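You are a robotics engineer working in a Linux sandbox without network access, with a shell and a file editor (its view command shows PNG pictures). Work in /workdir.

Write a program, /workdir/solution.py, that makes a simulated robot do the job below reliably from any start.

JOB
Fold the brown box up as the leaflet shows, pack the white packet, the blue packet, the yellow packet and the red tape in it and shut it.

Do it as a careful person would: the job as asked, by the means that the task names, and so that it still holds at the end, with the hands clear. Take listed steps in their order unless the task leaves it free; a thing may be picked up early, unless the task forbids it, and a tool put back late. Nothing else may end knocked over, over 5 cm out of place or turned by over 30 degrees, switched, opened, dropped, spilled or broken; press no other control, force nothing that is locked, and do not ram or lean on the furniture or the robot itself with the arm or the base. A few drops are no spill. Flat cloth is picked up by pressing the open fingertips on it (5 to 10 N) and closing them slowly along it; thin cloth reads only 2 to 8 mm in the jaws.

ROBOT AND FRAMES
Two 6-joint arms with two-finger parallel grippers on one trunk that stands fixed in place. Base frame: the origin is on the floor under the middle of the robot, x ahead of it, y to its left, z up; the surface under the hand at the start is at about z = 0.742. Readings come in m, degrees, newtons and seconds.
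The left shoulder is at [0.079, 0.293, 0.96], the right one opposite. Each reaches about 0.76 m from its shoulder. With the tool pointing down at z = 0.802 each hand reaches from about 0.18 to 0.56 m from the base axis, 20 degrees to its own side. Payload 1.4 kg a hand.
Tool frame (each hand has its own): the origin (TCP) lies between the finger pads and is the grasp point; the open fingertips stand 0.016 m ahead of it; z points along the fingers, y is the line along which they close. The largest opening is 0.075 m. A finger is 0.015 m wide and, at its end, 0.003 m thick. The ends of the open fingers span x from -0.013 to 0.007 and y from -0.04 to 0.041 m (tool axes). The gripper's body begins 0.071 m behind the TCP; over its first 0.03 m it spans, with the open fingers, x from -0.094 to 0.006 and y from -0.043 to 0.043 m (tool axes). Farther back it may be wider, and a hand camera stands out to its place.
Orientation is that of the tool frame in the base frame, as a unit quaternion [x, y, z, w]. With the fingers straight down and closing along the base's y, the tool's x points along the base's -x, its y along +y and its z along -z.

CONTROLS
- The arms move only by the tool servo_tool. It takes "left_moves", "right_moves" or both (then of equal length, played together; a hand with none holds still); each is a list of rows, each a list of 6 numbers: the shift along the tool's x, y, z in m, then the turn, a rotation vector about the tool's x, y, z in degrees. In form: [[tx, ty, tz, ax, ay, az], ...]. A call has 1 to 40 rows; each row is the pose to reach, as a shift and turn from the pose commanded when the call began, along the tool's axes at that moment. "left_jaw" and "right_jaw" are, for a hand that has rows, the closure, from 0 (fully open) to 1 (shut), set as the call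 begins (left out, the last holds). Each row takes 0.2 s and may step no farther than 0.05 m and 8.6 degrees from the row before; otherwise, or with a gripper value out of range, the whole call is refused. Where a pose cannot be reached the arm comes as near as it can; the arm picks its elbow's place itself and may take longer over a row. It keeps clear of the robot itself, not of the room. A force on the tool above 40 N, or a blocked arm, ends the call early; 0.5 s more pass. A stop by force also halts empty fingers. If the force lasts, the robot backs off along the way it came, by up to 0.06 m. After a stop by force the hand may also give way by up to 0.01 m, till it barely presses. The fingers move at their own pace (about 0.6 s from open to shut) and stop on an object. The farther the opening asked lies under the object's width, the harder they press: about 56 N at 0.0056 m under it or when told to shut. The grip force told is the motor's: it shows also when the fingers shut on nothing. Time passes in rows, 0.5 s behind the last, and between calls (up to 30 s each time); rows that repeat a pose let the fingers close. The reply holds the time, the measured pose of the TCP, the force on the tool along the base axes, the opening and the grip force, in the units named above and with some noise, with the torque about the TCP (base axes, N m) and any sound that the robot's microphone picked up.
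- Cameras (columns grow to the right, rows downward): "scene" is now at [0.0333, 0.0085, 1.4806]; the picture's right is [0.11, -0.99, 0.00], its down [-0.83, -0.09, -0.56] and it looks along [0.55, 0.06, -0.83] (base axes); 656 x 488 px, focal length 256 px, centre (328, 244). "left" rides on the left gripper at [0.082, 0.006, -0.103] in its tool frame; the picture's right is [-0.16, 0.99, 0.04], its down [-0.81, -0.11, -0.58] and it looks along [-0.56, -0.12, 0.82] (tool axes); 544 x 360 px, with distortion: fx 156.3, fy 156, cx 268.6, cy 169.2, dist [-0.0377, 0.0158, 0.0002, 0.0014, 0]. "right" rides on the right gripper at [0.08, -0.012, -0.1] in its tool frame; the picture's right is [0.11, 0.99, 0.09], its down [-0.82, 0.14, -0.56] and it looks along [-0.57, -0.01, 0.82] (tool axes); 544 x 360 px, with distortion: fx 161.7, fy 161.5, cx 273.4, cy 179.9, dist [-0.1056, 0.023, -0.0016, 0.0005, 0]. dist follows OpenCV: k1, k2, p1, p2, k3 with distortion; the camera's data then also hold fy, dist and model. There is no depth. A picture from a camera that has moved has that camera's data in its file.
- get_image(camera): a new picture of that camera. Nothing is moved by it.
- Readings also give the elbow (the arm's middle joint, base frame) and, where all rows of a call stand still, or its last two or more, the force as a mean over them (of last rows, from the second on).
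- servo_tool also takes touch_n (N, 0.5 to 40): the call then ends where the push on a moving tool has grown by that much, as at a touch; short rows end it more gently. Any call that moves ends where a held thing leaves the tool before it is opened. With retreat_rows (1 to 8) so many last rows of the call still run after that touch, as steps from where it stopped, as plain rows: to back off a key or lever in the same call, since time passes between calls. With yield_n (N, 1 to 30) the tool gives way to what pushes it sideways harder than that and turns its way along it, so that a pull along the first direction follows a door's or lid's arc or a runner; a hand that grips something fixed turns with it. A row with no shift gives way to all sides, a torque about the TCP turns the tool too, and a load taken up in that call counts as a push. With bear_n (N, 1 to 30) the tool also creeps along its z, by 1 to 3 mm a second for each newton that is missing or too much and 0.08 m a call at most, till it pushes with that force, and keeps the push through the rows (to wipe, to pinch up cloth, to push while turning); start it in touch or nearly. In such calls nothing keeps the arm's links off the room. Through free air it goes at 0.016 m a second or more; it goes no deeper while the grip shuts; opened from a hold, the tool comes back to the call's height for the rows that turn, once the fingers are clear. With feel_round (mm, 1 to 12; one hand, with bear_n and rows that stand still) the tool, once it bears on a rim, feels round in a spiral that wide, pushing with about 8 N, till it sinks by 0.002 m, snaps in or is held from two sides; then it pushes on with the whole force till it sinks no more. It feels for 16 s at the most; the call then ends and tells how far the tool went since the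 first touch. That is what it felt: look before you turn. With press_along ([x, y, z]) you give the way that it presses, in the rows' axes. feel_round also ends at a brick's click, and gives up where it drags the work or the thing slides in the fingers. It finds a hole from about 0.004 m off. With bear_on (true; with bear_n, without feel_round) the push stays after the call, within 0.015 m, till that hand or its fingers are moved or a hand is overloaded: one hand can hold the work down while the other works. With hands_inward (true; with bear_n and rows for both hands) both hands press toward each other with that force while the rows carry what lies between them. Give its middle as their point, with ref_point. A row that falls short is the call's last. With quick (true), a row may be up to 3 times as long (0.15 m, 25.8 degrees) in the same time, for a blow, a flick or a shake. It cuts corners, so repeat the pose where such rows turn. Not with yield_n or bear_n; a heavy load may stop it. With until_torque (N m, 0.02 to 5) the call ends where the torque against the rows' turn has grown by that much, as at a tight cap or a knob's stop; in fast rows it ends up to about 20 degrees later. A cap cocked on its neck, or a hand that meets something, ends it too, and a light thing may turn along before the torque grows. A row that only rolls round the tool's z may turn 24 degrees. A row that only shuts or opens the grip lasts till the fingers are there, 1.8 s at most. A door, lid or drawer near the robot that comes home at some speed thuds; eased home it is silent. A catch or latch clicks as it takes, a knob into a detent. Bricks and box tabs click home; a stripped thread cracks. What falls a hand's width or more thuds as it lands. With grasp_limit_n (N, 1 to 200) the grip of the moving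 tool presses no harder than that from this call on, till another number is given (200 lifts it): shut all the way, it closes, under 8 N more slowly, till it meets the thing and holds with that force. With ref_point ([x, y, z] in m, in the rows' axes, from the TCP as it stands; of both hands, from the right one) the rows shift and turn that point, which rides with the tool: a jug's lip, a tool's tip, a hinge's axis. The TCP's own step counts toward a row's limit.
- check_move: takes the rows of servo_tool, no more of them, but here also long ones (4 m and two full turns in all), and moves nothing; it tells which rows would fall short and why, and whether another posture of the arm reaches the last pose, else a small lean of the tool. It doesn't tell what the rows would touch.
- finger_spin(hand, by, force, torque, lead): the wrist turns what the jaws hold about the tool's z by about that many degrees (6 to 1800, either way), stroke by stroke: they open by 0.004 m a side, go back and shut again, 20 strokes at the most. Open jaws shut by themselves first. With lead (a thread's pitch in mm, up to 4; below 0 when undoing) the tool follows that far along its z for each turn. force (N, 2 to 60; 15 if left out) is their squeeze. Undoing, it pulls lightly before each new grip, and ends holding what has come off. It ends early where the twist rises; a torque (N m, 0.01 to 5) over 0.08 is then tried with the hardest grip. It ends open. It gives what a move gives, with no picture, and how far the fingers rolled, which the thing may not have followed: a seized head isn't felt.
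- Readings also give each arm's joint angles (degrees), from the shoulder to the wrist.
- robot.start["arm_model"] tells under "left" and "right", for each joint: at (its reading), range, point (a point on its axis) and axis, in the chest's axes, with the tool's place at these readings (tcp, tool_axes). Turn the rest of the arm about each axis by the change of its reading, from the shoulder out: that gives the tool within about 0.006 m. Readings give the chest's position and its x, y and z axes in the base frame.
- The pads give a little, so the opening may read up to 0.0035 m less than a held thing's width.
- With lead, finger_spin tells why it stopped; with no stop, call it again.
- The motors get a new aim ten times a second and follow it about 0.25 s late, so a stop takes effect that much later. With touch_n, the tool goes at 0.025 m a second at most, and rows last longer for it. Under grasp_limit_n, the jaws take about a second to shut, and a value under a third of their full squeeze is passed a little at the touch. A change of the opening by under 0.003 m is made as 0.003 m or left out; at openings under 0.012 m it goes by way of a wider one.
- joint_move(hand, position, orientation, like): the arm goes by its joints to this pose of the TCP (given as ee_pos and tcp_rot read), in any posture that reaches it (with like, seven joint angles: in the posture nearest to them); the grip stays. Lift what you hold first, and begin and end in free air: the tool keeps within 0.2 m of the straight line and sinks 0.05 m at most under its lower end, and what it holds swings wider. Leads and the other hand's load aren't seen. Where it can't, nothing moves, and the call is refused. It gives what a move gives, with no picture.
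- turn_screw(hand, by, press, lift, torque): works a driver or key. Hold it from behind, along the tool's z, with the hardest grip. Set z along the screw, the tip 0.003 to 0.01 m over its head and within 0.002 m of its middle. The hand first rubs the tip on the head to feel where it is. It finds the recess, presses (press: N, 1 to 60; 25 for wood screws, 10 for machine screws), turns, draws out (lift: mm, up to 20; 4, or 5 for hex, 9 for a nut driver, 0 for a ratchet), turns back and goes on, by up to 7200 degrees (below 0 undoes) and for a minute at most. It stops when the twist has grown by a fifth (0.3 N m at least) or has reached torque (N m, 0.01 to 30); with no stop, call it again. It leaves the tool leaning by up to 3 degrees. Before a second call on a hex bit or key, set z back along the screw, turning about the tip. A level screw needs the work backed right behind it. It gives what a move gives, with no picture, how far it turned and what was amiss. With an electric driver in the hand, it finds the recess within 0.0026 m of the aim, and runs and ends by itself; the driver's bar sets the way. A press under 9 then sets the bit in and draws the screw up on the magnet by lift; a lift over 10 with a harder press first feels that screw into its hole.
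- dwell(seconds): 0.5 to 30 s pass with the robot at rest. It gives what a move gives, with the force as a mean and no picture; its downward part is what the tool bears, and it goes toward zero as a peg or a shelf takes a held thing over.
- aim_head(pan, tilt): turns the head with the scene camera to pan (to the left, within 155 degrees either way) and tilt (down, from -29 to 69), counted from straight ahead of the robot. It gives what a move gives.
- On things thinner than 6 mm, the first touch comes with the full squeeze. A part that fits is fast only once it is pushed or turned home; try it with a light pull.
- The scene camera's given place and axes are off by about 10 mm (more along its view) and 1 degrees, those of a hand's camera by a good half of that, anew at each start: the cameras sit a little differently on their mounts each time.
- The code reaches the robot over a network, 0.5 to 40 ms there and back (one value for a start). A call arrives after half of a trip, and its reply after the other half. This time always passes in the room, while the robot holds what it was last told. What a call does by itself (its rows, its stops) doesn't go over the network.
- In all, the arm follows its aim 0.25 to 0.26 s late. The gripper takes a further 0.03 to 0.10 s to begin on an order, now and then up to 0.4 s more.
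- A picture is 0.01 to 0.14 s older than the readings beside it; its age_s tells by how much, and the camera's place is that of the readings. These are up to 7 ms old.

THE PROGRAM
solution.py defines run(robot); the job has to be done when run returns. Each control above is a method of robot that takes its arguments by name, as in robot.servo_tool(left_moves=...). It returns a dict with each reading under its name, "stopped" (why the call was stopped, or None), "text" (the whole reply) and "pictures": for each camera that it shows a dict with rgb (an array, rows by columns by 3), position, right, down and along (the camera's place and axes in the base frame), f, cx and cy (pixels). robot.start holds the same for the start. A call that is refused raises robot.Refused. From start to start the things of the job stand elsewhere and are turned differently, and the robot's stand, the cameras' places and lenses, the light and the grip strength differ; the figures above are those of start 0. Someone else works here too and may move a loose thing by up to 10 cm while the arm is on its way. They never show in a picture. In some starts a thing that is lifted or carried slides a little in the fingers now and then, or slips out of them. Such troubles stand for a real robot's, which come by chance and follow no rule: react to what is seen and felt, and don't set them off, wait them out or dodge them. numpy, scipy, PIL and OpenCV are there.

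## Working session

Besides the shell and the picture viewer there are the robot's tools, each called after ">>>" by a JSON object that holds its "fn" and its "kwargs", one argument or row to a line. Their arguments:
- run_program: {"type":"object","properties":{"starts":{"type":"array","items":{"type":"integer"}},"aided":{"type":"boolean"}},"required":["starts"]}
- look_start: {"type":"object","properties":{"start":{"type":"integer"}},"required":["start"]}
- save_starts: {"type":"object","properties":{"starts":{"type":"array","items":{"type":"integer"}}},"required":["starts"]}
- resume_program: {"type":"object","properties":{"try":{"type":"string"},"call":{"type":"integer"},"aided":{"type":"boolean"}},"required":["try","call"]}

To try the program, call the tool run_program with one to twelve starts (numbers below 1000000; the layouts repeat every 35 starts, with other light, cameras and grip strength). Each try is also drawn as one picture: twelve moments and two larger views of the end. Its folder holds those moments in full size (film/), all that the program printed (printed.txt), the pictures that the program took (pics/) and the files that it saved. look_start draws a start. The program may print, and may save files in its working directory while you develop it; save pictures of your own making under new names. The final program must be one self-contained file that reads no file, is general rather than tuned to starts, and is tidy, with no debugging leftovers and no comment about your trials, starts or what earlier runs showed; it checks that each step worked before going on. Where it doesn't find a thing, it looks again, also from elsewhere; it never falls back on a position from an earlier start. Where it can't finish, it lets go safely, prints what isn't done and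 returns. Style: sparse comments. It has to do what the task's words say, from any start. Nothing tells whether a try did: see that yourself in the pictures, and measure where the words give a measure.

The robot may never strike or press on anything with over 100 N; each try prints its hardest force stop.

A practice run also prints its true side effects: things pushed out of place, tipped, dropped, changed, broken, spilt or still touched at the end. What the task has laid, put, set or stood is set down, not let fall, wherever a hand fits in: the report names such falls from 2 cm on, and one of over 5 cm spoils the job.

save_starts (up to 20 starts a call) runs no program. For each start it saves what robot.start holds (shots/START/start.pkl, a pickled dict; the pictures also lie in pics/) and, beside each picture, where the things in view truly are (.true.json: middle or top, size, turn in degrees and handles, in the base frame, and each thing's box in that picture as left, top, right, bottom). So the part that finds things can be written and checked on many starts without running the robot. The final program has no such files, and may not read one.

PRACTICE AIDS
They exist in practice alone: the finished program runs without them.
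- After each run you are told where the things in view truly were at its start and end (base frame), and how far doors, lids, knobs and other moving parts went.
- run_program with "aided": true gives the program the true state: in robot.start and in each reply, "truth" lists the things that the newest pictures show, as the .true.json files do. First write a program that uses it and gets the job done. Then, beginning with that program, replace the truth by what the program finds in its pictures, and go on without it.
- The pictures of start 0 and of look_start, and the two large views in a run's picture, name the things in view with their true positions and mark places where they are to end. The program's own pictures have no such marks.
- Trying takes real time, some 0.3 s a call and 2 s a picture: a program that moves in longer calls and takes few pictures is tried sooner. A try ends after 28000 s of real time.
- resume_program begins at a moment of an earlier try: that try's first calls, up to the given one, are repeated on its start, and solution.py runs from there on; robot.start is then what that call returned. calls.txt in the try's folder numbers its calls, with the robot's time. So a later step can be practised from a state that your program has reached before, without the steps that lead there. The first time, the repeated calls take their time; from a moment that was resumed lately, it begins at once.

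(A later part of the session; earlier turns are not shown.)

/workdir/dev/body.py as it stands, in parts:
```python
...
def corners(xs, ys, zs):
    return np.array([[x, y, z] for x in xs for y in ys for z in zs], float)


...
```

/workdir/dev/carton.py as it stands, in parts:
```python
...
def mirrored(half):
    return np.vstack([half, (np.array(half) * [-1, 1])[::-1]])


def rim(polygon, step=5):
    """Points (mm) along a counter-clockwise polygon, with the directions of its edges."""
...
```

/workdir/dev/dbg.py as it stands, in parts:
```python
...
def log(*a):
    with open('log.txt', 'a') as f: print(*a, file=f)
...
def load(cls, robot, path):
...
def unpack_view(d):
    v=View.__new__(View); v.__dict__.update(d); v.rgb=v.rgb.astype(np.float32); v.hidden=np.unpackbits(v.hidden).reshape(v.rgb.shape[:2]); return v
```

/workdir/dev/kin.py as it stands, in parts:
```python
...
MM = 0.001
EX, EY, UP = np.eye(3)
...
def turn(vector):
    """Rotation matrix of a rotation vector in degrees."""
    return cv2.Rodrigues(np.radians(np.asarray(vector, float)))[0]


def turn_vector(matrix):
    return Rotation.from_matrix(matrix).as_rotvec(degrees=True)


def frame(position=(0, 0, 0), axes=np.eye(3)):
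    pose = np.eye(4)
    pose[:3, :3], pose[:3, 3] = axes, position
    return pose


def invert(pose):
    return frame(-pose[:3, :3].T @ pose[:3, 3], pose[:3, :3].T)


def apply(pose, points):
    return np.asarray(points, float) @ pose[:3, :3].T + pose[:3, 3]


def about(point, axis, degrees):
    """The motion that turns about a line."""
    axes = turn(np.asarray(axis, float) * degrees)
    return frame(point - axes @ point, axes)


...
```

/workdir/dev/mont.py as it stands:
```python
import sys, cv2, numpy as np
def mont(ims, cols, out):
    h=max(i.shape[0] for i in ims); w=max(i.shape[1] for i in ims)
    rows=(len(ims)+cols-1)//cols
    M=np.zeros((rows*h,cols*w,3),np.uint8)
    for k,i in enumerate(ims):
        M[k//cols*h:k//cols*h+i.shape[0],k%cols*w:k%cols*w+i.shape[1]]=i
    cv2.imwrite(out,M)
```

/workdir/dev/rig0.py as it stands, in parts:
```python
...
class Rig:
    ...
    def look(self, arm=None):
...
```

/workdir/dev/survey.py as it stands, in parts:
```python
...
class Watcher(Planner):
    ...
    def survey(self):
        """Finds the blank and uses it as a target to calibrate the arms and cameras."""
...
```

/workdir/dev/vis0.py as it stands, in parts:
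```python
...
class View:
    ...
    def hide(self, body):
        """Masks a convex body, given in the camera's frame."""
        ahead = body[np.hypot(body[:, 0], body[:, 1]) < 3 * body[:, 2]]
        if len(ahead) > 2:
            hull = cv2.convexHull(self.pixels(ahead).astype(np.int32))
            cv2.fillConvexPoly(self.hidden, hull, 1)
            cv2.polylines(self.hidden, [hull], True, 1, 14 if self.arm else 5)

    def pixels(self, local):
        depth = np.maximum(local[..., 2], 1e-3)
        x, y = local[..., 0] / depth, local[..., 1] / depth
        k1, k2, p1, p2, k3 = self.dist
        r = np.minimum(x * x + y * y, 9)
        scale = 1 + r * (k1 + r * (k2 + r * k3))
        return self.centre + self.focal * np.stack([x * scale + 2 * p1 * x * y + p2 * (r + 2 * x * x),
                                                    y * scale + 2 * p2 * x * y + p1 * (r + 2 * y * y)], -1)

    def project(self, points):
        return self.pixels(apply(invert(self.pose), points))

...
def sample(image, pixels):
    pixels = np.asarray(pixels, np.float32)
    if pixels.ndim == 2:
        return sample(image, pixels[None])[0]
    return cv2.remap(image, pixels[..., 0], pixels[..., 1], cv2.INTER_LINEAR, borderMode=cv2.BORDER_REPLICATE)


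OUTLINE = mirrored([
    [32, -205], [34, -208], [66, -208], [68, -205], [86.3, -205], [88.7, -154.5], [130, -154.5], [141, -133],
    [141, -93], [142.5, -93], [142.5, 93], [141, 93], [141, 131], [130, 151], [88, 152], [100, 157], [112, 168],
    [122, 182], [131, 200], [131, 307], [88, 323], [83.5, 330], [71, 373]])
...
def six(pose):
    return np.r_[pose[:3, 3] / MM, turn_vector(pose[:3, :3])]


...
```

View /workdir/view/a.png

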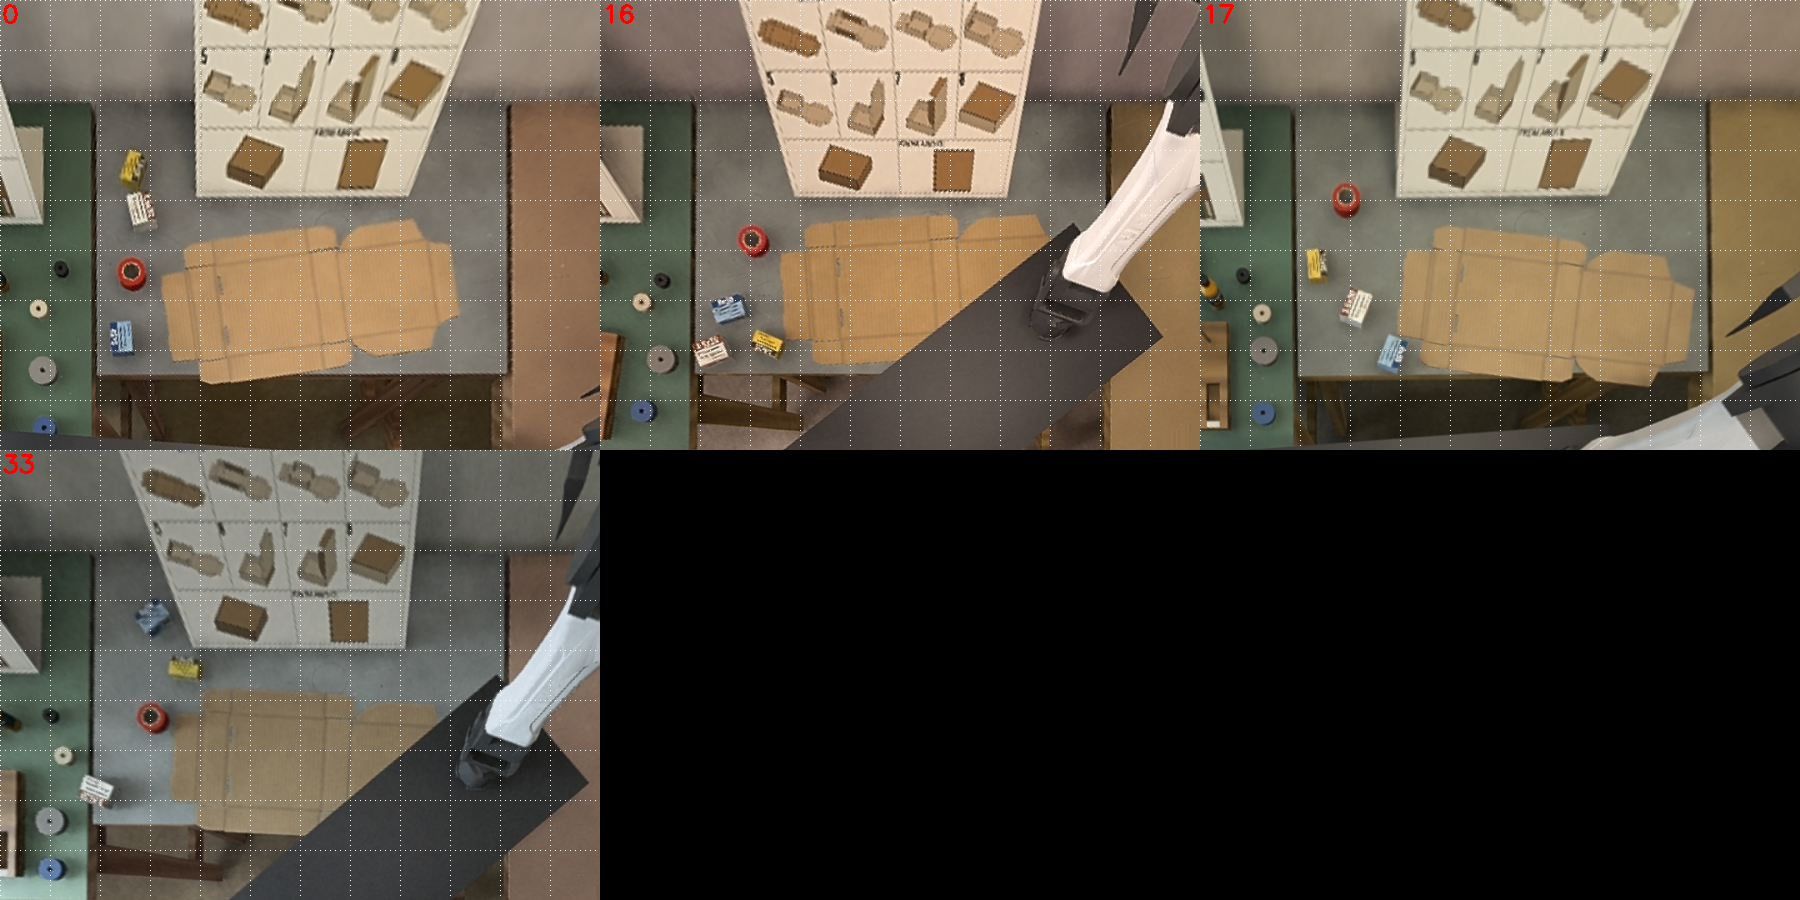

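```bash
cd /workdir/dev; export OMP_NUM_THREADS=1; mkdir -p old/v1; cp *.py old/v1/
cat > seek.py <<'E'
from vis0 import *

LEAFLET = mirrored([[210, 0], [210, 297]])
STAND = frame(axes=turn(-90 * UP) @ turn(63 * EX))
TABLE = np.array([[0, -408], [545, -408], [545, 408], [0, 408]], float)


def seek(view, feature, outline, pose, spans, inset=np.eye(4)):
    """The pose within spans (mm, mm, degrees) at which a feature best falls off across an outline, and how well it does."""
    points, ways = rim(outline, 14)
    feature = np.where(view.hidden, np.nan, cv2.GaussianBlur(feature, (0, 0), 0.7)).astype(np.float32)
    for step in (12, 5, 2):
        margin = np.cross(UP, ways) * max(step, 4)
        pairs = apply(inset, np.vstack([points + margin, points - margin]) * MM)
        shifts = corners(*(np.arange(-span, span + 1, step) for span in spans[:2]), [0]) * MM
        seen, middle, best = invert(view.pose) @ pose, pairs.mean(0), (-1, None)
        for yaw in np.arange(-spans[2], spans[2] + 0.01, step / 3):
            spin = about(middle, UP, yaw)
            local = np.float32(shifts @ seen[:3, :3].T)[:, None] + np.float32(apply(seen @ spin, pairs))
            inner, outer = np.hsplit(sample(feature, view.pixels(local)), 2)
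            scores = np.nan_to_num(np.tanh(inner - outer)).mean(1)
            if scores.max() > best[0]:
                best = scores.max(), pose @ frame(shifts[scores.argmax()]) @ spin
        pose, spans = best[1], (step * 2, step * 2, step / 2)
    return pose, best[0]
E
python3 - <<'E'
import re
t=open('vis0.py').read()
t=t.replace("""        x, y = local[..., 0] / depth, local[..., 1] / depth
""","""        if not self.dist.any():
            return np.float32(self.centre) + np.float32(self.focal) * local[..., :2] / depth[..., None]
        x, y = local[..., 0] / depth, local[..., 1] / depth
""")
open('vis0.py','w').write(t)
E
cat > t14.py <<'E'
from dbg import *
from seek import *
import json,time,sys
class R:
    def __init__(s,st): s.start=st
    def get_image(s,camera): return s.start
out={}
for s in range(35):
    st=pickle.load(open(f'../shots/{s}/start.pkl','rb')); rig=Rig(R(st)); v=rig.look()
    v.hide(apply(invert(v.pose),corners((-.06,.125),(-.405,.405),[.893])))
    T={t['name']:t for c in ('scene','left','right') for t in json.load(open(f'../shots/{s}/pics/000_{c}.true.json'))['things']}
    z=[t for n,t in T.items() if 'packet' in n][0]['foot_top_z'][0]
    t0=time.time()
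    warm=(v.rgb[...,0]-v.rgb[...,2])/(v.rgb.sum(2)+30)*15
    b,sb=seek(v,warm,OUTLINE,frame([.45,0,z],turn(180*UP)),(300,480,180))
    t1=time.time()
    br=np.log(v.rgb.min(2)+10)*5
    l,sl=seek(v,br,LEAFLET,b@frame([-.22,.08,0],turn(180*UP)),(120,180,36),STAND)
    t,stb=seek(v,np.log(v.rgb.sum(2)+30)*3,TABLE,l@frame([-.35,0,0]),(60,60,4))
    yaw=lambda p:turn_vector(p[:3,:3])[2]
    B=T.get('brown box');L=T.get('box leaflet')
    P=frame([*L['centre'][:2],z],turn(UP*(L['yaw']+90))) if L else l@frame([.094,0,0])
    out[s]=dict(z=z,P=P,b=b,T=T,l=l,t=t)
    print(s,'%.1f %.1f'%(t1-t0,time.time()-t1),'blank %.2f'%sb,B and ((b[:2,3]-B['centre'][:2])*1000,round((yaw(b)-B['yaw']+180)%360-180)),'leaf %.2f'%sl,L and six(invert(P)@l)[[0,1,5]],'table %.2f'%stb,six(invert(l)@t)[[0,1,5]])
pickle.dump(out,open('layouts.pkl','wb'))
E
python3 t14.py
```

```text
0 2.1 0.1 blank 0.31 (array([-0.8, -2.1]), 0) leaf 0.26 None table 0.16 [-308.5    1.8  -12.5]
1 2.2 0.1 blank 0.31 (array([11.7, 10.3]), 0) leaf 0.54 None table 0.27 [-353.   -28.8    0.2]
2 2.2 0.1 blank 0.41 (array([2.9, 9. ]), 0) leaf 0.36 None table 0.21 [-353.6  -11.4    1.5]
3 2.3 0.1 blank 0.50 (array([1.3, 4. ]), 1) leaf 0.36 None table 0.36 [-359.   -16.1   -0.8]
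4 2.3 0.1 blank 0.37 (array([-4.1,  0.6]), -1) leaf 0.39 None table 0.40 [-382.9    6.9   -0.8]
5 2.1 0.1 blank 0.34 (array([-58.4,  39.4]), -160) leaf 0.25 None table 0.06 [-309.8   -1.2    3.2]
6 2.1 0.1 blank 0.36 (array([-155.5,  630.3]), 17) leaf 0.53 None table 0.13 [-398.9   31.5    1.2]
7 2.1 0.1 blank 0.47 (array([-2.4, -9. ]), 0) leaf 0.51 None table 0.31 [-375.9   11.9   -0.8]
8 2.2 0.1 blank 0.30 (array([   3.8, -174.9]), -176) leaf 0.23 None table 0.10 [-358.3   33.2    0.8]
9 2.2 0.1 blank 0.27 (array([-128.1,  -42.7]), -165) leaf 0.21 None table 0.06 [-346.5  -77.8   11.8]
10 2.1 0.1 blank 0.33 (array([-171. ,   39.2]), 176) leaf 0.20 None table 0.08 [-389.5    4.7    6.5]
11 2.1 0.1 blank 0.44 (array([ 3.9, 11.5]), 0) leaf 0.26 None table 0.41 [-290.9    8.2   -1.5]
12 2.3 0.1 blank 0.47 (array([-2. , -7.3]), -1) leaf 0.26 None table 0.26 [-321.6  -13.2    1.8]
13 2.2 0.1 blank 0.35 (array([-105.5, -147.5]), -179) leaf 0.36 None table 0.05 [-301.5   58.9   -9.2]
14 2.2 0.1 blank 0.44 (array([ -2.6, -15.8]), 0) leaf 0.33 None table 0.25 [-372.     1.7   -0.2]
15 2.2 0.1 blank 0.31 (array([-137.7,   30.1]), -167) leaf 0.16 None table 0.08 [-381.4  -56.     2.8]
16 2.2 0.1 blank 0.27 (array([  17.2, -170.3]), -152) leaf 0.17 None table 0.16 [-393.2  -21.    -0.5]
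17 2.2 0.1 blank 0.27 (array([-102.9,  735.8]), 0) leaf 0.60 None table 0.10 [-311.4   29.8   -1.5]
18 2.2 0.1 blank 0.29 (array([-134.1,  -12.9]), -164) leaf 0.24 None table 0.06 [-316.2  -23.9   -4.8]
19 2.1 0.1 blank 0.36 (array([  25.2, -149.2]), -178) leaf 0.26 None table 0.07 [-315.8    4.6   -1.2]
20 2.1 0.1 blank 0.35 (array([22.1, -2. ]), 2) leaf 0.26 None table 0.20 [-374.9   39.2   -1.5]
21 2.1 0.1 blank 0.45 (array([27.4, -1.8]), 1) leaf 0.45 None table 0.35 [-387.    21.     0.8]
22 2.1 0.1 blank 0.27 (array([  48.7, -134.3]), -179) leaf 0.17 None table 0.09 [-351.7   64.5   -4.5]
23 2.0 0.1 blank 0.55 (array([ -2.3, -11.7]), 0) leaf 0.28 None table 0.29 [-323.3   18.8   -2.5]
24 2.0 0.1 blank 0.35 (array([18.2,  3. ]), 1) leaf 0.45 None table 0.33 [-389.9   13.1   -1.5]
25 2.1 0.1 blank 0.41 (array([-13.9,  -5.5]), 0) leaf 0.48 None table 0.30 [-380.9   13.9   -0.8]
26 2.0 0.1 blank 0.49 (array([-0.4, 10. ]), 0) leaf 0.33 None table 0.27 [-377.9    7.    -0.8]
27 2.2 0.1 blank 0.30 (array([  16.4, -159.2]), -178) leaf 0.26 None table 0.07 [-390.8   -3.9   -5.8]
28 2.1 0.1 blank 0.46 (array([-1.3, -7.8]), -2) leaf 0.62 None table 0.35 [-364.     1.8   -0.2]
29 2.1 0.1 blank 0.27 (array([-184.4,  -43.5]), -158) leaf 0.18 None table 0.07 [-313.8  -49.6    5.2]
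30 2.4 0.2 blank 0.29 (array([-45.9, 230. ]), 0) leaf 0.45 None table 0.34 [-385.     0.2    0.2]
31 2.4 0.1 blank 0.42 (array([ 3.3, -3. ]), 1) leaf 0.21 None table 0.29 [-300.8   24.     3.2]
32 2.4 0.1 blank 0.57 (array([-4.4, 14.9]), 1) leaf 0.42 None table 0.25 [-358.8    6.8   -0.2]
33 2.2 0.1 blank 0.22 (array([ -8.2, 100.1]), -135) leaf 0.14 None table 0.05 [-260.6  -15.    -7.8]
34 2.1 0.1 blank 0.30 (array([-7.4, -7.8]), -4) leaf 0.45 None table 0.30 [-378.    10.    -0.8]
```

```bash
cd /workdir/dev; export OMP_NUM_THREADS=1; cat > t15.py <<'E'
from dbg import *
from seek import *
from mont import mont
import json,time,sys
ims=[]
for s in (0,2,6,11,13,16,17,22,28,29,33):
    V,T=pickle.load(open(f'../runs/072_start{s}/views.pkl','rb')); v=unpack_view(V[0])
    z=pickle.load(open(f'../runs/072_start{s}/survey.pkl','rb'))[1]['table']
    v.hide(apply(invert(v.pose),corners((-.06,.125),(-.405,.405),[.893])))
    warm=(v.rgb[...,0]-v.rgb[...,2])/(v.rgb.sum(2)+30)*15
    b,sb=seek(v,warm,OUTLINE,frame([.45,0,z],turn(180*UP)),(300,480,180))
    br=np.log(v.rgb.min(2)+10)*5
    l,sl=seek(v,br,LEAFLET,b@frame([-.22,.08,0],turn(180*UP)),(120,180,36),STAND)
    t,stb=seek(v,np.log(v.rgb.sum(2)+30)*3,TABLE,l@frame([-.35,0,0]),(60,60,4))
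    yaw=lambda p:turn_vector(p[:3,:3])[2]
    B=T.get('brown box');L=T.get('box leaflet')
    P=frame([*L['centre'][:2],z],turn(UP*(L['yaw']+90))) if L else l@frame([.094,0,0])
    print(s,'blank %.2f'%sb,B and ((b[:2,3]-B['centre'][:2])*1000,round((yaw(b)-B['yaw']+180)%360-180)),'leaf %.2f'%sl,L and six(invert(P)@l)[[0,1,5]],'table %.2f'%stb,six(invert(l)@t)[[0,1,5]])
    im=np.ascontiguousarray(V[0]['rgb'][:,:,::-1]); im=cv2.resize(im,None,fx=2,fy=2,interpolation=cv2.INTER_CUBIC)
    for o,p in((LEAFLET,l@STAND),(TABLE,t)):
        for q in v.project(apply(p,rim(o,20)[0]*MM)): cv2.circle(im,tuple(np.int32(q*2+1)),1,(0,0,255),-1)
    c=np.int32(v.project(l[:3,3])*2); ims.append(im[max(c[1]-260,0):c[1]+240,c[0]-330:c[0]+330])
mont(ims[:6],3,'/workdir/view/a.png')
E
python3 t15.py
```

```text
0 blank 0.62 (array([ 6.5, -3. ]), -1) leaf 0.56 [-93.9  -5.8   1.7] table 0.61 [-355.9   13.1   -1.5]
2 blank 0.56 (array([ 2.8, -2.7]), 0) leaf 0.66 None table 0.46 [-368.6  -13.7    1.5]
6 blank 0.58 (array([ 3.8, -1. ]), 1) leaf 0.70 None table 0.62 [-367.2  -16.9    2.2]
11 blank 0.78 (array([1.9, 0.2]), 0) leaf 0.61 [-73.3  -1.1   0.3] table 0.65 [-371.     3.8   -0.2]
13 blank 0.57 (array([2.9, 0.2]), 1) leaf 0.59 [-93.1  -1.6   1.7] table 0.52 [-359.2   15.4   -2.2]
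16 blank 0.56 (array([-0.4, -2.6]), 0) leaf 0.66 [-77.9  -1.6   1. ] table 0.23 [-430.9   15.2   -1.5]
17 blank 0.56 (array([ 5. , -3.4]), 1) leaf 0.67 [-82.7  -0.3  -1.3] table 0.60 [-374.9  -12.7    1.8]
22 blank 0.75 (array([1.8, 0.1]), 0) leaf 0.43 [-107.3   -8.3    6. ] table 0.64 [-338.1   45.    -5.8]
28 blank 0.62 (array([-2.7, -2.8]), -1) leaf 0.65 [-82.    1.7  -2.3] table 0.60 [-370.4  -17.7    2.5]
29 blank 0.35 (array([ -60. , -153.8]), 180) leaf 0.22 None table 0.08 [-300.1  -70.4    3.5]
33 blank 0.38 (array([ 1.6, -0. ]), 0) leaf 0.58 [-82.3   5.4  -0.7] table 0.32 [-383.9    2.    -0.8]
```

View /workdir/view/a.png

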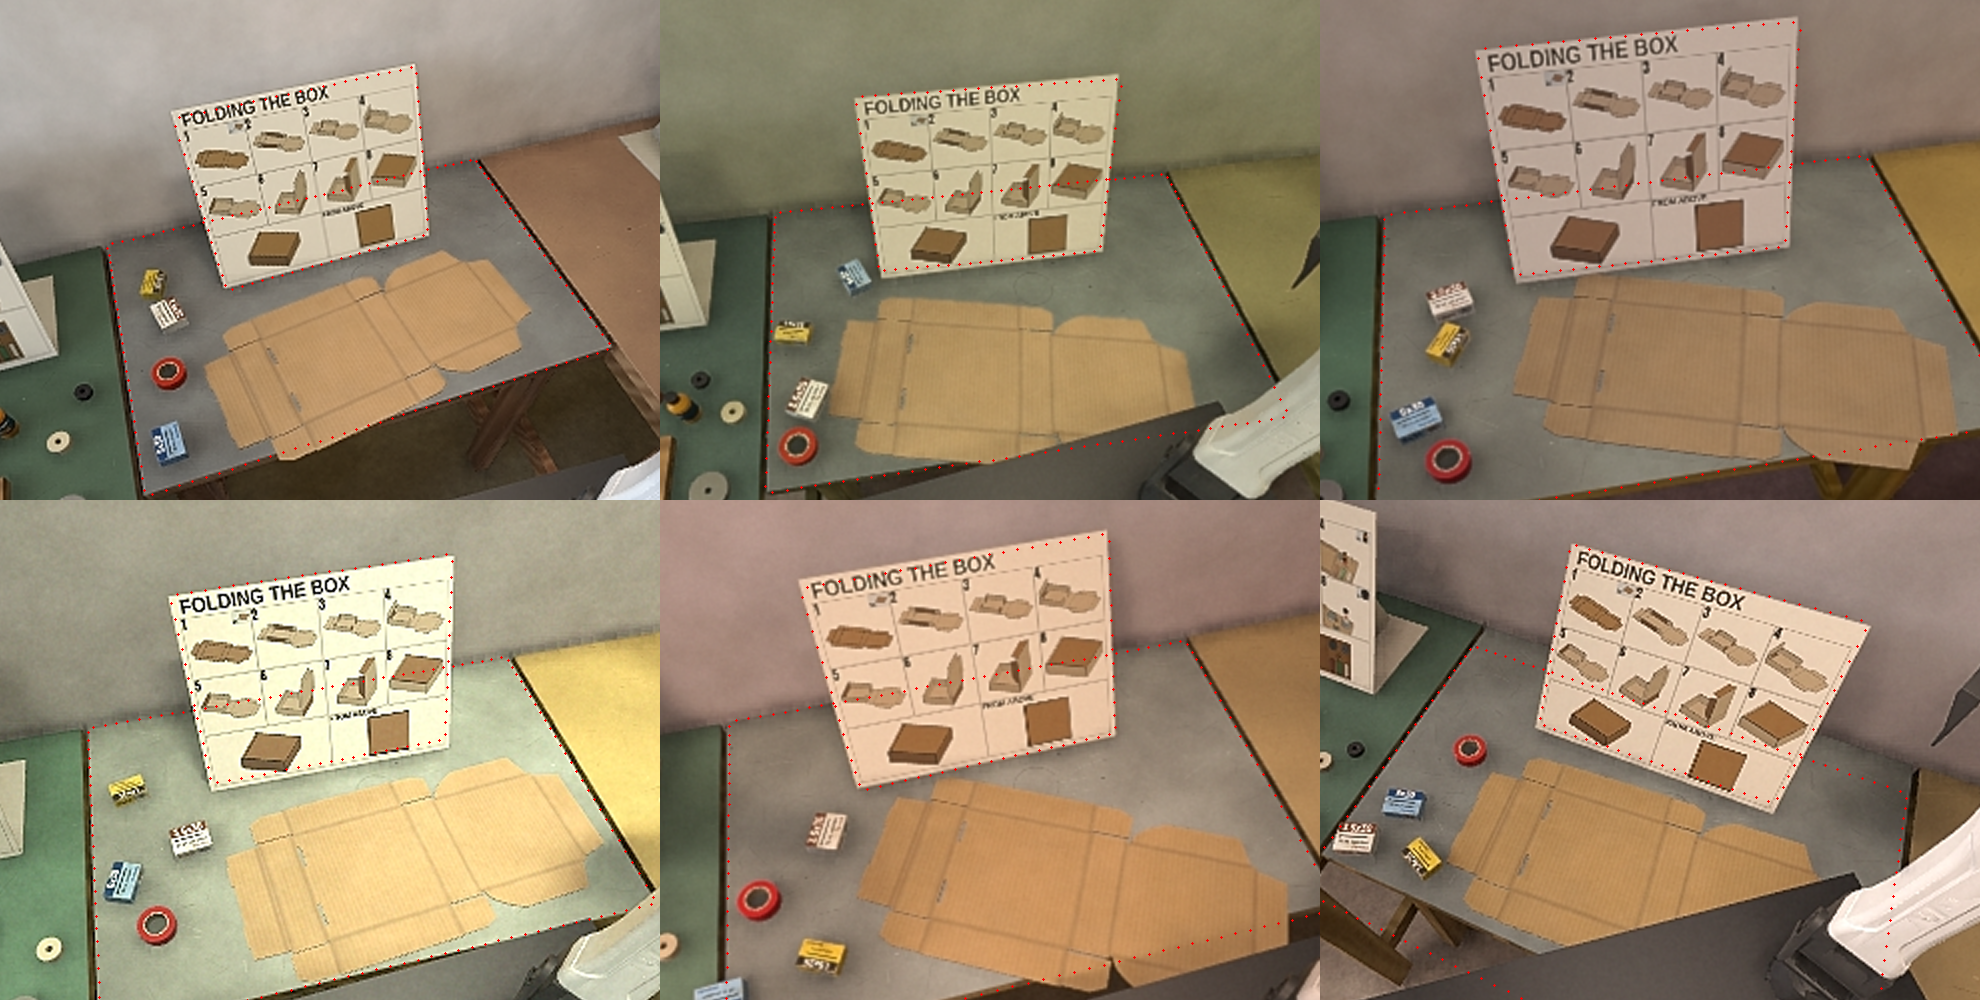

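```bash
cd /workdir/dev; export OMP_NUM_THREADS=1; cat > seek.py <<'E'
from vis0 import *

LEAFLET = mirrored([[210, 0], [210, 307]])
STAND = frame(axes=turn(-90 * UP) @ turn(59.7 * EX))
TABLE = np.array([[0, -408], [545, -408], [545, 408], [0, 408]], float)


def seek(view, feature, outline, pose, spans, inset=np.eye(4)):
    """The pose within spans (mm, mm, degrees) at which a feature best falls off across an outline, and how well it does."""
    points, ways = rim(outline, 14)
    feature = np.where(view.hidden, np.nan, cv2.GaussianBlur(feature, (0, 0), 0.7)).astype(np.float32)

    def scan(pose, spans, step):
        margin = np.cross(UP, ways) * max(step, 4)
        pairs = apply(inset, np.vstack([points + margin, points - margin]) * MM)
        shifts = corners(*(np.arange(-span, span + 1, step) for span in spans[:2]), [0]) * MM
        seen, found = invert(view.pose) @ pose, []
        for yaw in np.arange(-spans[2], spans[2] + 0.01, step / 3):
            spin = about(pairs.mean(0), UP, yaw)
            local = np.float32(shifts @ seen[:3, :3].T)[:, None] + np.float32(apply(seen @ spin, pairs))
            scores = np.nan_to_num(np.tanh(np.subtract(*np.hsplit(sample(feature, view.pixels(local)), 2)))).mean(1)
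            found.append((pose @ frame(shifts[scores.argmax()]) @ spin, scores.max()))
        return sorted(found, key=lambda entry: -entry[1])

    closer = [scan(rough, (20, 20, 4), 4)[0] for rough, _ in scan(pose, spans, min(9, spans[0] / 10))[:10]]
    return scan(max(closer, key=lambda entry: entry[1])[0], (6, 6, 1.5), 1.5)[0]
E
sed -i 's/(60,60,4)/(50,50,4)/' t15.py t14.py; python3 t15.py
python3 - <<'E'
t=open('t14.py').read()
t=t.replace("b,sb=seek(v,warm,OUTLINE,frame([.45,0,z],turn(180*UP)),(300,480,180))","B=T['brown box']; b=frame([*B['centre'][:2],z],turn(UP*B['yaw'])); b2,sb=seek(v,warm,OUTLINE,b,(40,40,4)); v.pose=b@invert(b2)@v.pose")
t=t.replace("print(s,'%.1f %.1f'%(t1-t0,time.time()-t1),'blank %.2f'%sb,B and ((b[:2,3]-B['centre'][:2])*1000,round((yaw(b)-B['yaw']+180)%360-180)),'leaf %.2f'%sl,L and six(invert(P)@l)[[0,1,5]],","print(s,six(t)[[0,1,5]].round(),six(invert(t)@b@frame(axes=turn(180*UP)))[[0,1,5]].round(),'leaf %.2f'%sl,")
open('t14.py','w').write(t)
E
python3 t14.py
```

```text
0 blank 0.62 (array([ 6.9, -2.7]), -1) leaf 0.86 [-96.2  -3.7   0.2] table 0.61 [-353.3    1.4    0. ]
2 blank 0.56 (array([ 1.3, -3.2]), 0) leaf 0.97 None table 0.46 [-354.5    3.    -0.3]
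6 blank 0.58 (array([ 1.8, -1.5]), 1) leaf 0.95 None table 0.62 [-354.1    0.6   -0. ]
11 blank 0.78 (array([ 2.4, -0.1]), 0) leaf 0.92 [-91.6   0.2  -0.2] table 0.65 [-352.5    1.3    0. ]
13 blank 0.57 (array([ 2.8, -0.1]), 1) leaf 0.45 [-95.3 -70.4  -0. ] table 0.19 [-360.5  -25.    -0.3]
16 blank 0.56 (array([-0.1, -1.8]), 0) leaf 0.96 [-97.   -1.1  -0.2] table 0.32 [-352.5    5.7   -0.7]
17 blank 0.57 (array([ 5.8, -2.8]), 1) leaf 0.93 [-95.7  -2.9   0.8] table 0.60 [-362.     4.4   -0.5]
22 blank 0.75 (array([ 1.8, -0.7]), 0) leaf 0.87 [-95.2   0.3  -0. ] table 0.65 [-353.3    1.4    0. ]
28 blank 0.62 (array([-3.3, -3.2]), 0) leaf 0.92 [-92.6  -2.4  -0.2] table 0.61 [-356.8    1.4    0. ]
29 blank 0.42 (array([1.4, 2.6]), -1) leaf 0.90 None table 0.54 [-356.8    2.3    0. ]
33 blank 0.38 (array([ 2.9, -0.1]), 0) leaf 0.90 [-98.3   3.   -0. ] table 0.33 [-368.     8.1   -1.3]
0 [ 346. -190.    4.] [136.  69.   8.] leaf 0.34 table 0.23 [-323.3   -7.9    0.8]
1 [ 309. -156.    8.] [151.  90. -22.] leaf 0.46 table 0.27 [-331.   -33.2    0.7]
2 [ 193. -211.   -7.] [139.  98. -13.] leaf 0.37 table 0.21 [-346.6    2.7   -0.5]
3 [ 275. -207.    5.] [200.  64.  -1.] leaf 0.39 table 0.37 [-343.5  -29.7    1. ]
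4 [ 231. -195.   -1.] [161.  54. -11.] leaf 0.41 table 0.41 [-364.9    6.3   -1. ]
5 [268. -98.   2.] [153.  15. -19.] leaf 0.51 table 0.24 [-394.7   -1.4   -0.2]
6 [ 339. -212.   -3.] [188.   9. -19.] leaf 0.53 table 0.34 [-365.7   -1.8    0.3]
7 [237. -97.   1.] [200. -38.   0.] leaf 0.62 table 0.31 [-357.1    3.7    0. ]
8 [ 305. -131.    1.] [182.  50.  -4.] leaf 0.43 table 0.36 [-324.2   -4.1    0.3]
9 [332. -80.   7.] [145.   2. -20.] leaf 0.60 table 0.22 [-350.4   -5.7    0.7]
10 [ 316. -154.    6.] [186. -11.   0.] leaf 0.63 table 0.30 [-355.8   -4.8    1.7]
11 [ 199. -212.   -2.] [154.  -5.   4.] leaf 0.42 table 0.42 [-350.5    3.    -0.3]
12 [ 241. -231.   -1.] [181.  54.  -4.] leaf 0.38 table 0.26 [-359.     6.5   -0.3]
13 [ 234. -134.   -2.] [149.  12. -27.] leaf 0.26 table 0.24 [-297.5    3.1   -0.7]
14 [ 225. -152.    6.] [168.  47.   9.] leaf 0.39 table 0.25 [-353.3    8.7   -1. ]
15 [ 322. -226.    6.] [163.  -4. -19.] leaf 0.38 table 0.26 [-335.    -3.4   -0.3]
16 [  60. -201.  -36.] [168. 202.   2.] leaf 0.20 table 0.09 [-350.7   27.5    3.3]
17 [ 289. -302.   -5.] [155.  -5.  -6.] leaf 0.63 table 0.39 [-362.2   -0.1    0. ]
18 [ 320. -105.    5.] [150.  15. -18.] leaf 0.57 table 0.21 [-366.6   -2.4   -0. ]
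19 [ 253. -111.    2.] [191.  14.   8.] leaf 0.33 table 0.27 [-342.2  -10.5    1.3]
20 [ 203. -202.   -3.] [162.  49.  -8.] leaf 0.26 table 0.23 [-350.4   -4.9   -0. ]
21 [215. -93.  -1.] [170.  33.  -6.] leaf 0.51 table 0.35 [-364.5   25.4    0.3]
22 [ 349. -129.    6.] [166.  30.  11.] leaf 0.54 table 0.27 [-345.1  -14.9    2.5]
23 [ 222. -185.    4.] [147.  22.   1.] leaf 0.47 table 0.30 [-345.    -4.8    1. ]
24 [ 253. -165.    7.] [170.  19.  -8.] leaf 0.56 table 0.33 [-365.    10.7   -0.7]
25 [ 244. -132.    1.] [162.   9.   8.] leaf 0.57 table 0.30 [-358.5   -3.2    0.7]
26 [ 280. -217.    3.] [184.  10.  -2.] leaf 0.41 table 0.27 [-357.6   -3.3    1.7]
27 [ 302. -226.    5.] [187.  36.  -2.] leaf 0.46 table 0.23 [-333.1    2.7   -1.3]
28 [ 343. -310.   -3.] [135. -15.  -0.] leaf 0.48 table 0.36 [-356.2   -1.5   -0. ]
29 [ 378. -246.    6.] [149.   3. -26.] leaf 0.36 table 0.17 [-330.8    6.5   -0.5]
30 [ 209. -109.   -2.] [183. -27.   3.] leaf 0.48 table 0.34 [-362.6   -4.3    1. ]
31 [ 212. -169.   -4.] [155.  37.   3.] leaf 0.32 table 0.29 [-326.9   39.2    0.7]
32 [ 240. -157.   -6.] [192.  20.  -3.] leaf 0.37 table 0.25 [-343.5   -4.7    1. ]
33 [211.  26. -43.] [147.  26.   0.] leaf 0.18 table 0.15 [-381.3   10.8   -0.3]
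34 [ 238. -141.   -2.] [134.  12.   1.] leaf 0.51 table 0.30 [-355.    -0.2    0.7]
```

```bash
cd /workdir/dev; export OMP_NUM_THREADS=1; cat > t16.py <<'E'
from dbg import *
Ls=pickle.load(open('layouts.pkl','rb'))
for s in (0,2,6,11,13,16,17,22,28,29,33):
    V,T=pickle.load(open(f'../runs/072_start{s}/views.pkl','rb')); L=T.get('box leaflet')
    if L: Ls[s]['t']=frame([*L['centre'][:2],Ls[s]['z']],turn(UP*(L['yaw']+90)))@frame([-.45,0,0])
pickle.dump(Ls,open('layouts.pkl','wb'))
H={}
for s,L in Ls.items():
    far=[]
    for n,t in L['T'].items():
        if 'centre' in t and 'size' in t: H.setdefault(n,[]).append([*apply(invert(L['t']),t['centre'])[:2]*1000,*np.array(t['size'])*1000])
        if 'packet' in n or 'tape' in n: far.append(round(1000*min(np.hypot(t['centre'][0]-.06,t['centre'][1]-y) for y in(.293,-.293))))
    print(s,sorted(far),end='; ')
print()
for n,h in H.items(): h=np.array(h); print(n,len(h),h.min(0)[:2],h.max(0))
E
python3 t16.py; grep -h -i "heard" ../runs/056_start21/log.txt | head -3; python3 - <<'E'
import pickle
st=pickle.load(open('/workdir/shots/0/start.pkl','rb')); print(list(st)); print(st['arm_model']['left']['range'])
E
```

```text
0 [346, 472, 593, 667]; 1 [297, 395, 495, 590]; 2 [277, 349, 461, 591]; 3 [325, 369, 507, 617]; 4 [305, 403, 410, 554]; 5 [326, 384, 470, 559]; 6 [427, 477, 602, 677]; 7 [255, 290, 363, 542]; 8 [318, 338, 495, 527]; 9 [290, 430, 523, 606]; 10 [315, 377, 416, 521]; 11 [341, 394, 486, 559]; 12 [317, 412, 495, 547]; 13 [246, 306, 380, 486]; 14 [258, 327, 441, 584]; 15 [355, 500, 560, 594]; 16 [358, 376, 441, 564]; 17 [356, 472, 539, 662]; 18 [335, 354, 478, 547]; 19 [304, 355, 484, 570]; 20 [265, 295, 394, 586]; 21 [287, 347, 429, 557]; 22 [401, 482, 571, 628]; 23 [322, 428, 501, 566]; 24 [238, 400, 411, 585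]; 25 [306, 360, 468, 547]; 26 [320, 393, 471, 597]; 27 [305, 323, 481, 636]; 28 [423, 494, 567, 584]; 29 [452, 456, 519, 722]; 30 [268, 406, 531, 625]; 31 [278, 331, 431, 597]; 32 [310, 359, 392, 516]; 33 [453, 541, 586, 688]; 34 [335, 368, 444, 612]; 
brown box 35 [127.7 -38.3] [200.   97.7 183.  193.    3. ]
white packet 35 [ 46.6 209.4] [393.3 415.4  58.   46.   22. ]
blue packet 35 [ 36.9 216.7] [409.  416.5  58.   42.   21. ]
yellow packet 35 [ 59.  221.7] [453.1 402.5  55.   36.   20. ]
red tape 35 [ 52.1 260.1] [446.4 362.7  54.   54.   19. ]
large buffing wheel 27 [ -1.2 460.9] [ 58.7 523.   54.   54.   14. ]
small buffing wheel 27 [ 77.6 451.1] [159.5 545.4  34.   34.   14. ]
knurled nut 15 [145.3 452.7] [221.7 517.6  27.   27.   15. ]
medium buffing wheel 13 [-109.   470.8] [-39.6 510.2  44.   44.   14. ]
polishing case 7 [-14.1 720.8] [ 19.4 769.3 360.  208.   74. ]
white polish bar 6 [168.2 702.4] [229.9 711.4  24.   70.   24. ]
oil bottle 14 [119.4 511.9] [225.8 583.8  30.   30.   76. ]
brown polish bar 4 [178.3 637.7] [228.5 659.4  24.   70.   24. ]
green polish bar 4 [191.8 765.2] [233.  797.7  24.   70.   24. ]
wax tin 1 [204.8 856.3] [204.8 856.3  52.   52.   26. ]
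  # 486 servo_tool  ['heard: click, click']
['stopped', 'text', 'time_s', 'left_ee_pos', 'left_tcp_rot', 'left_wrist_force', 'left_ft_torque', 'left_opening', 'left_grip_force', 'left_joint angles', 'left_elbow', 'right_ee_pos', 'right_tcp_rot', 'right_wrist_force', 'right_ft_torque', 'right_opening', 'right_grip_force', 'right_joint angles', 'right_elbow', 'chest position', 'chest axes', 'head pan, tilt', 'pictures', 'arm_model']
[[-148.0, 173.0], [-88.0, 118.0], [0.0, 0.0], [2.0, 175.0], [-88.0, 88.0], [2.0, 178.0], [-118.0, 118.0]]
```

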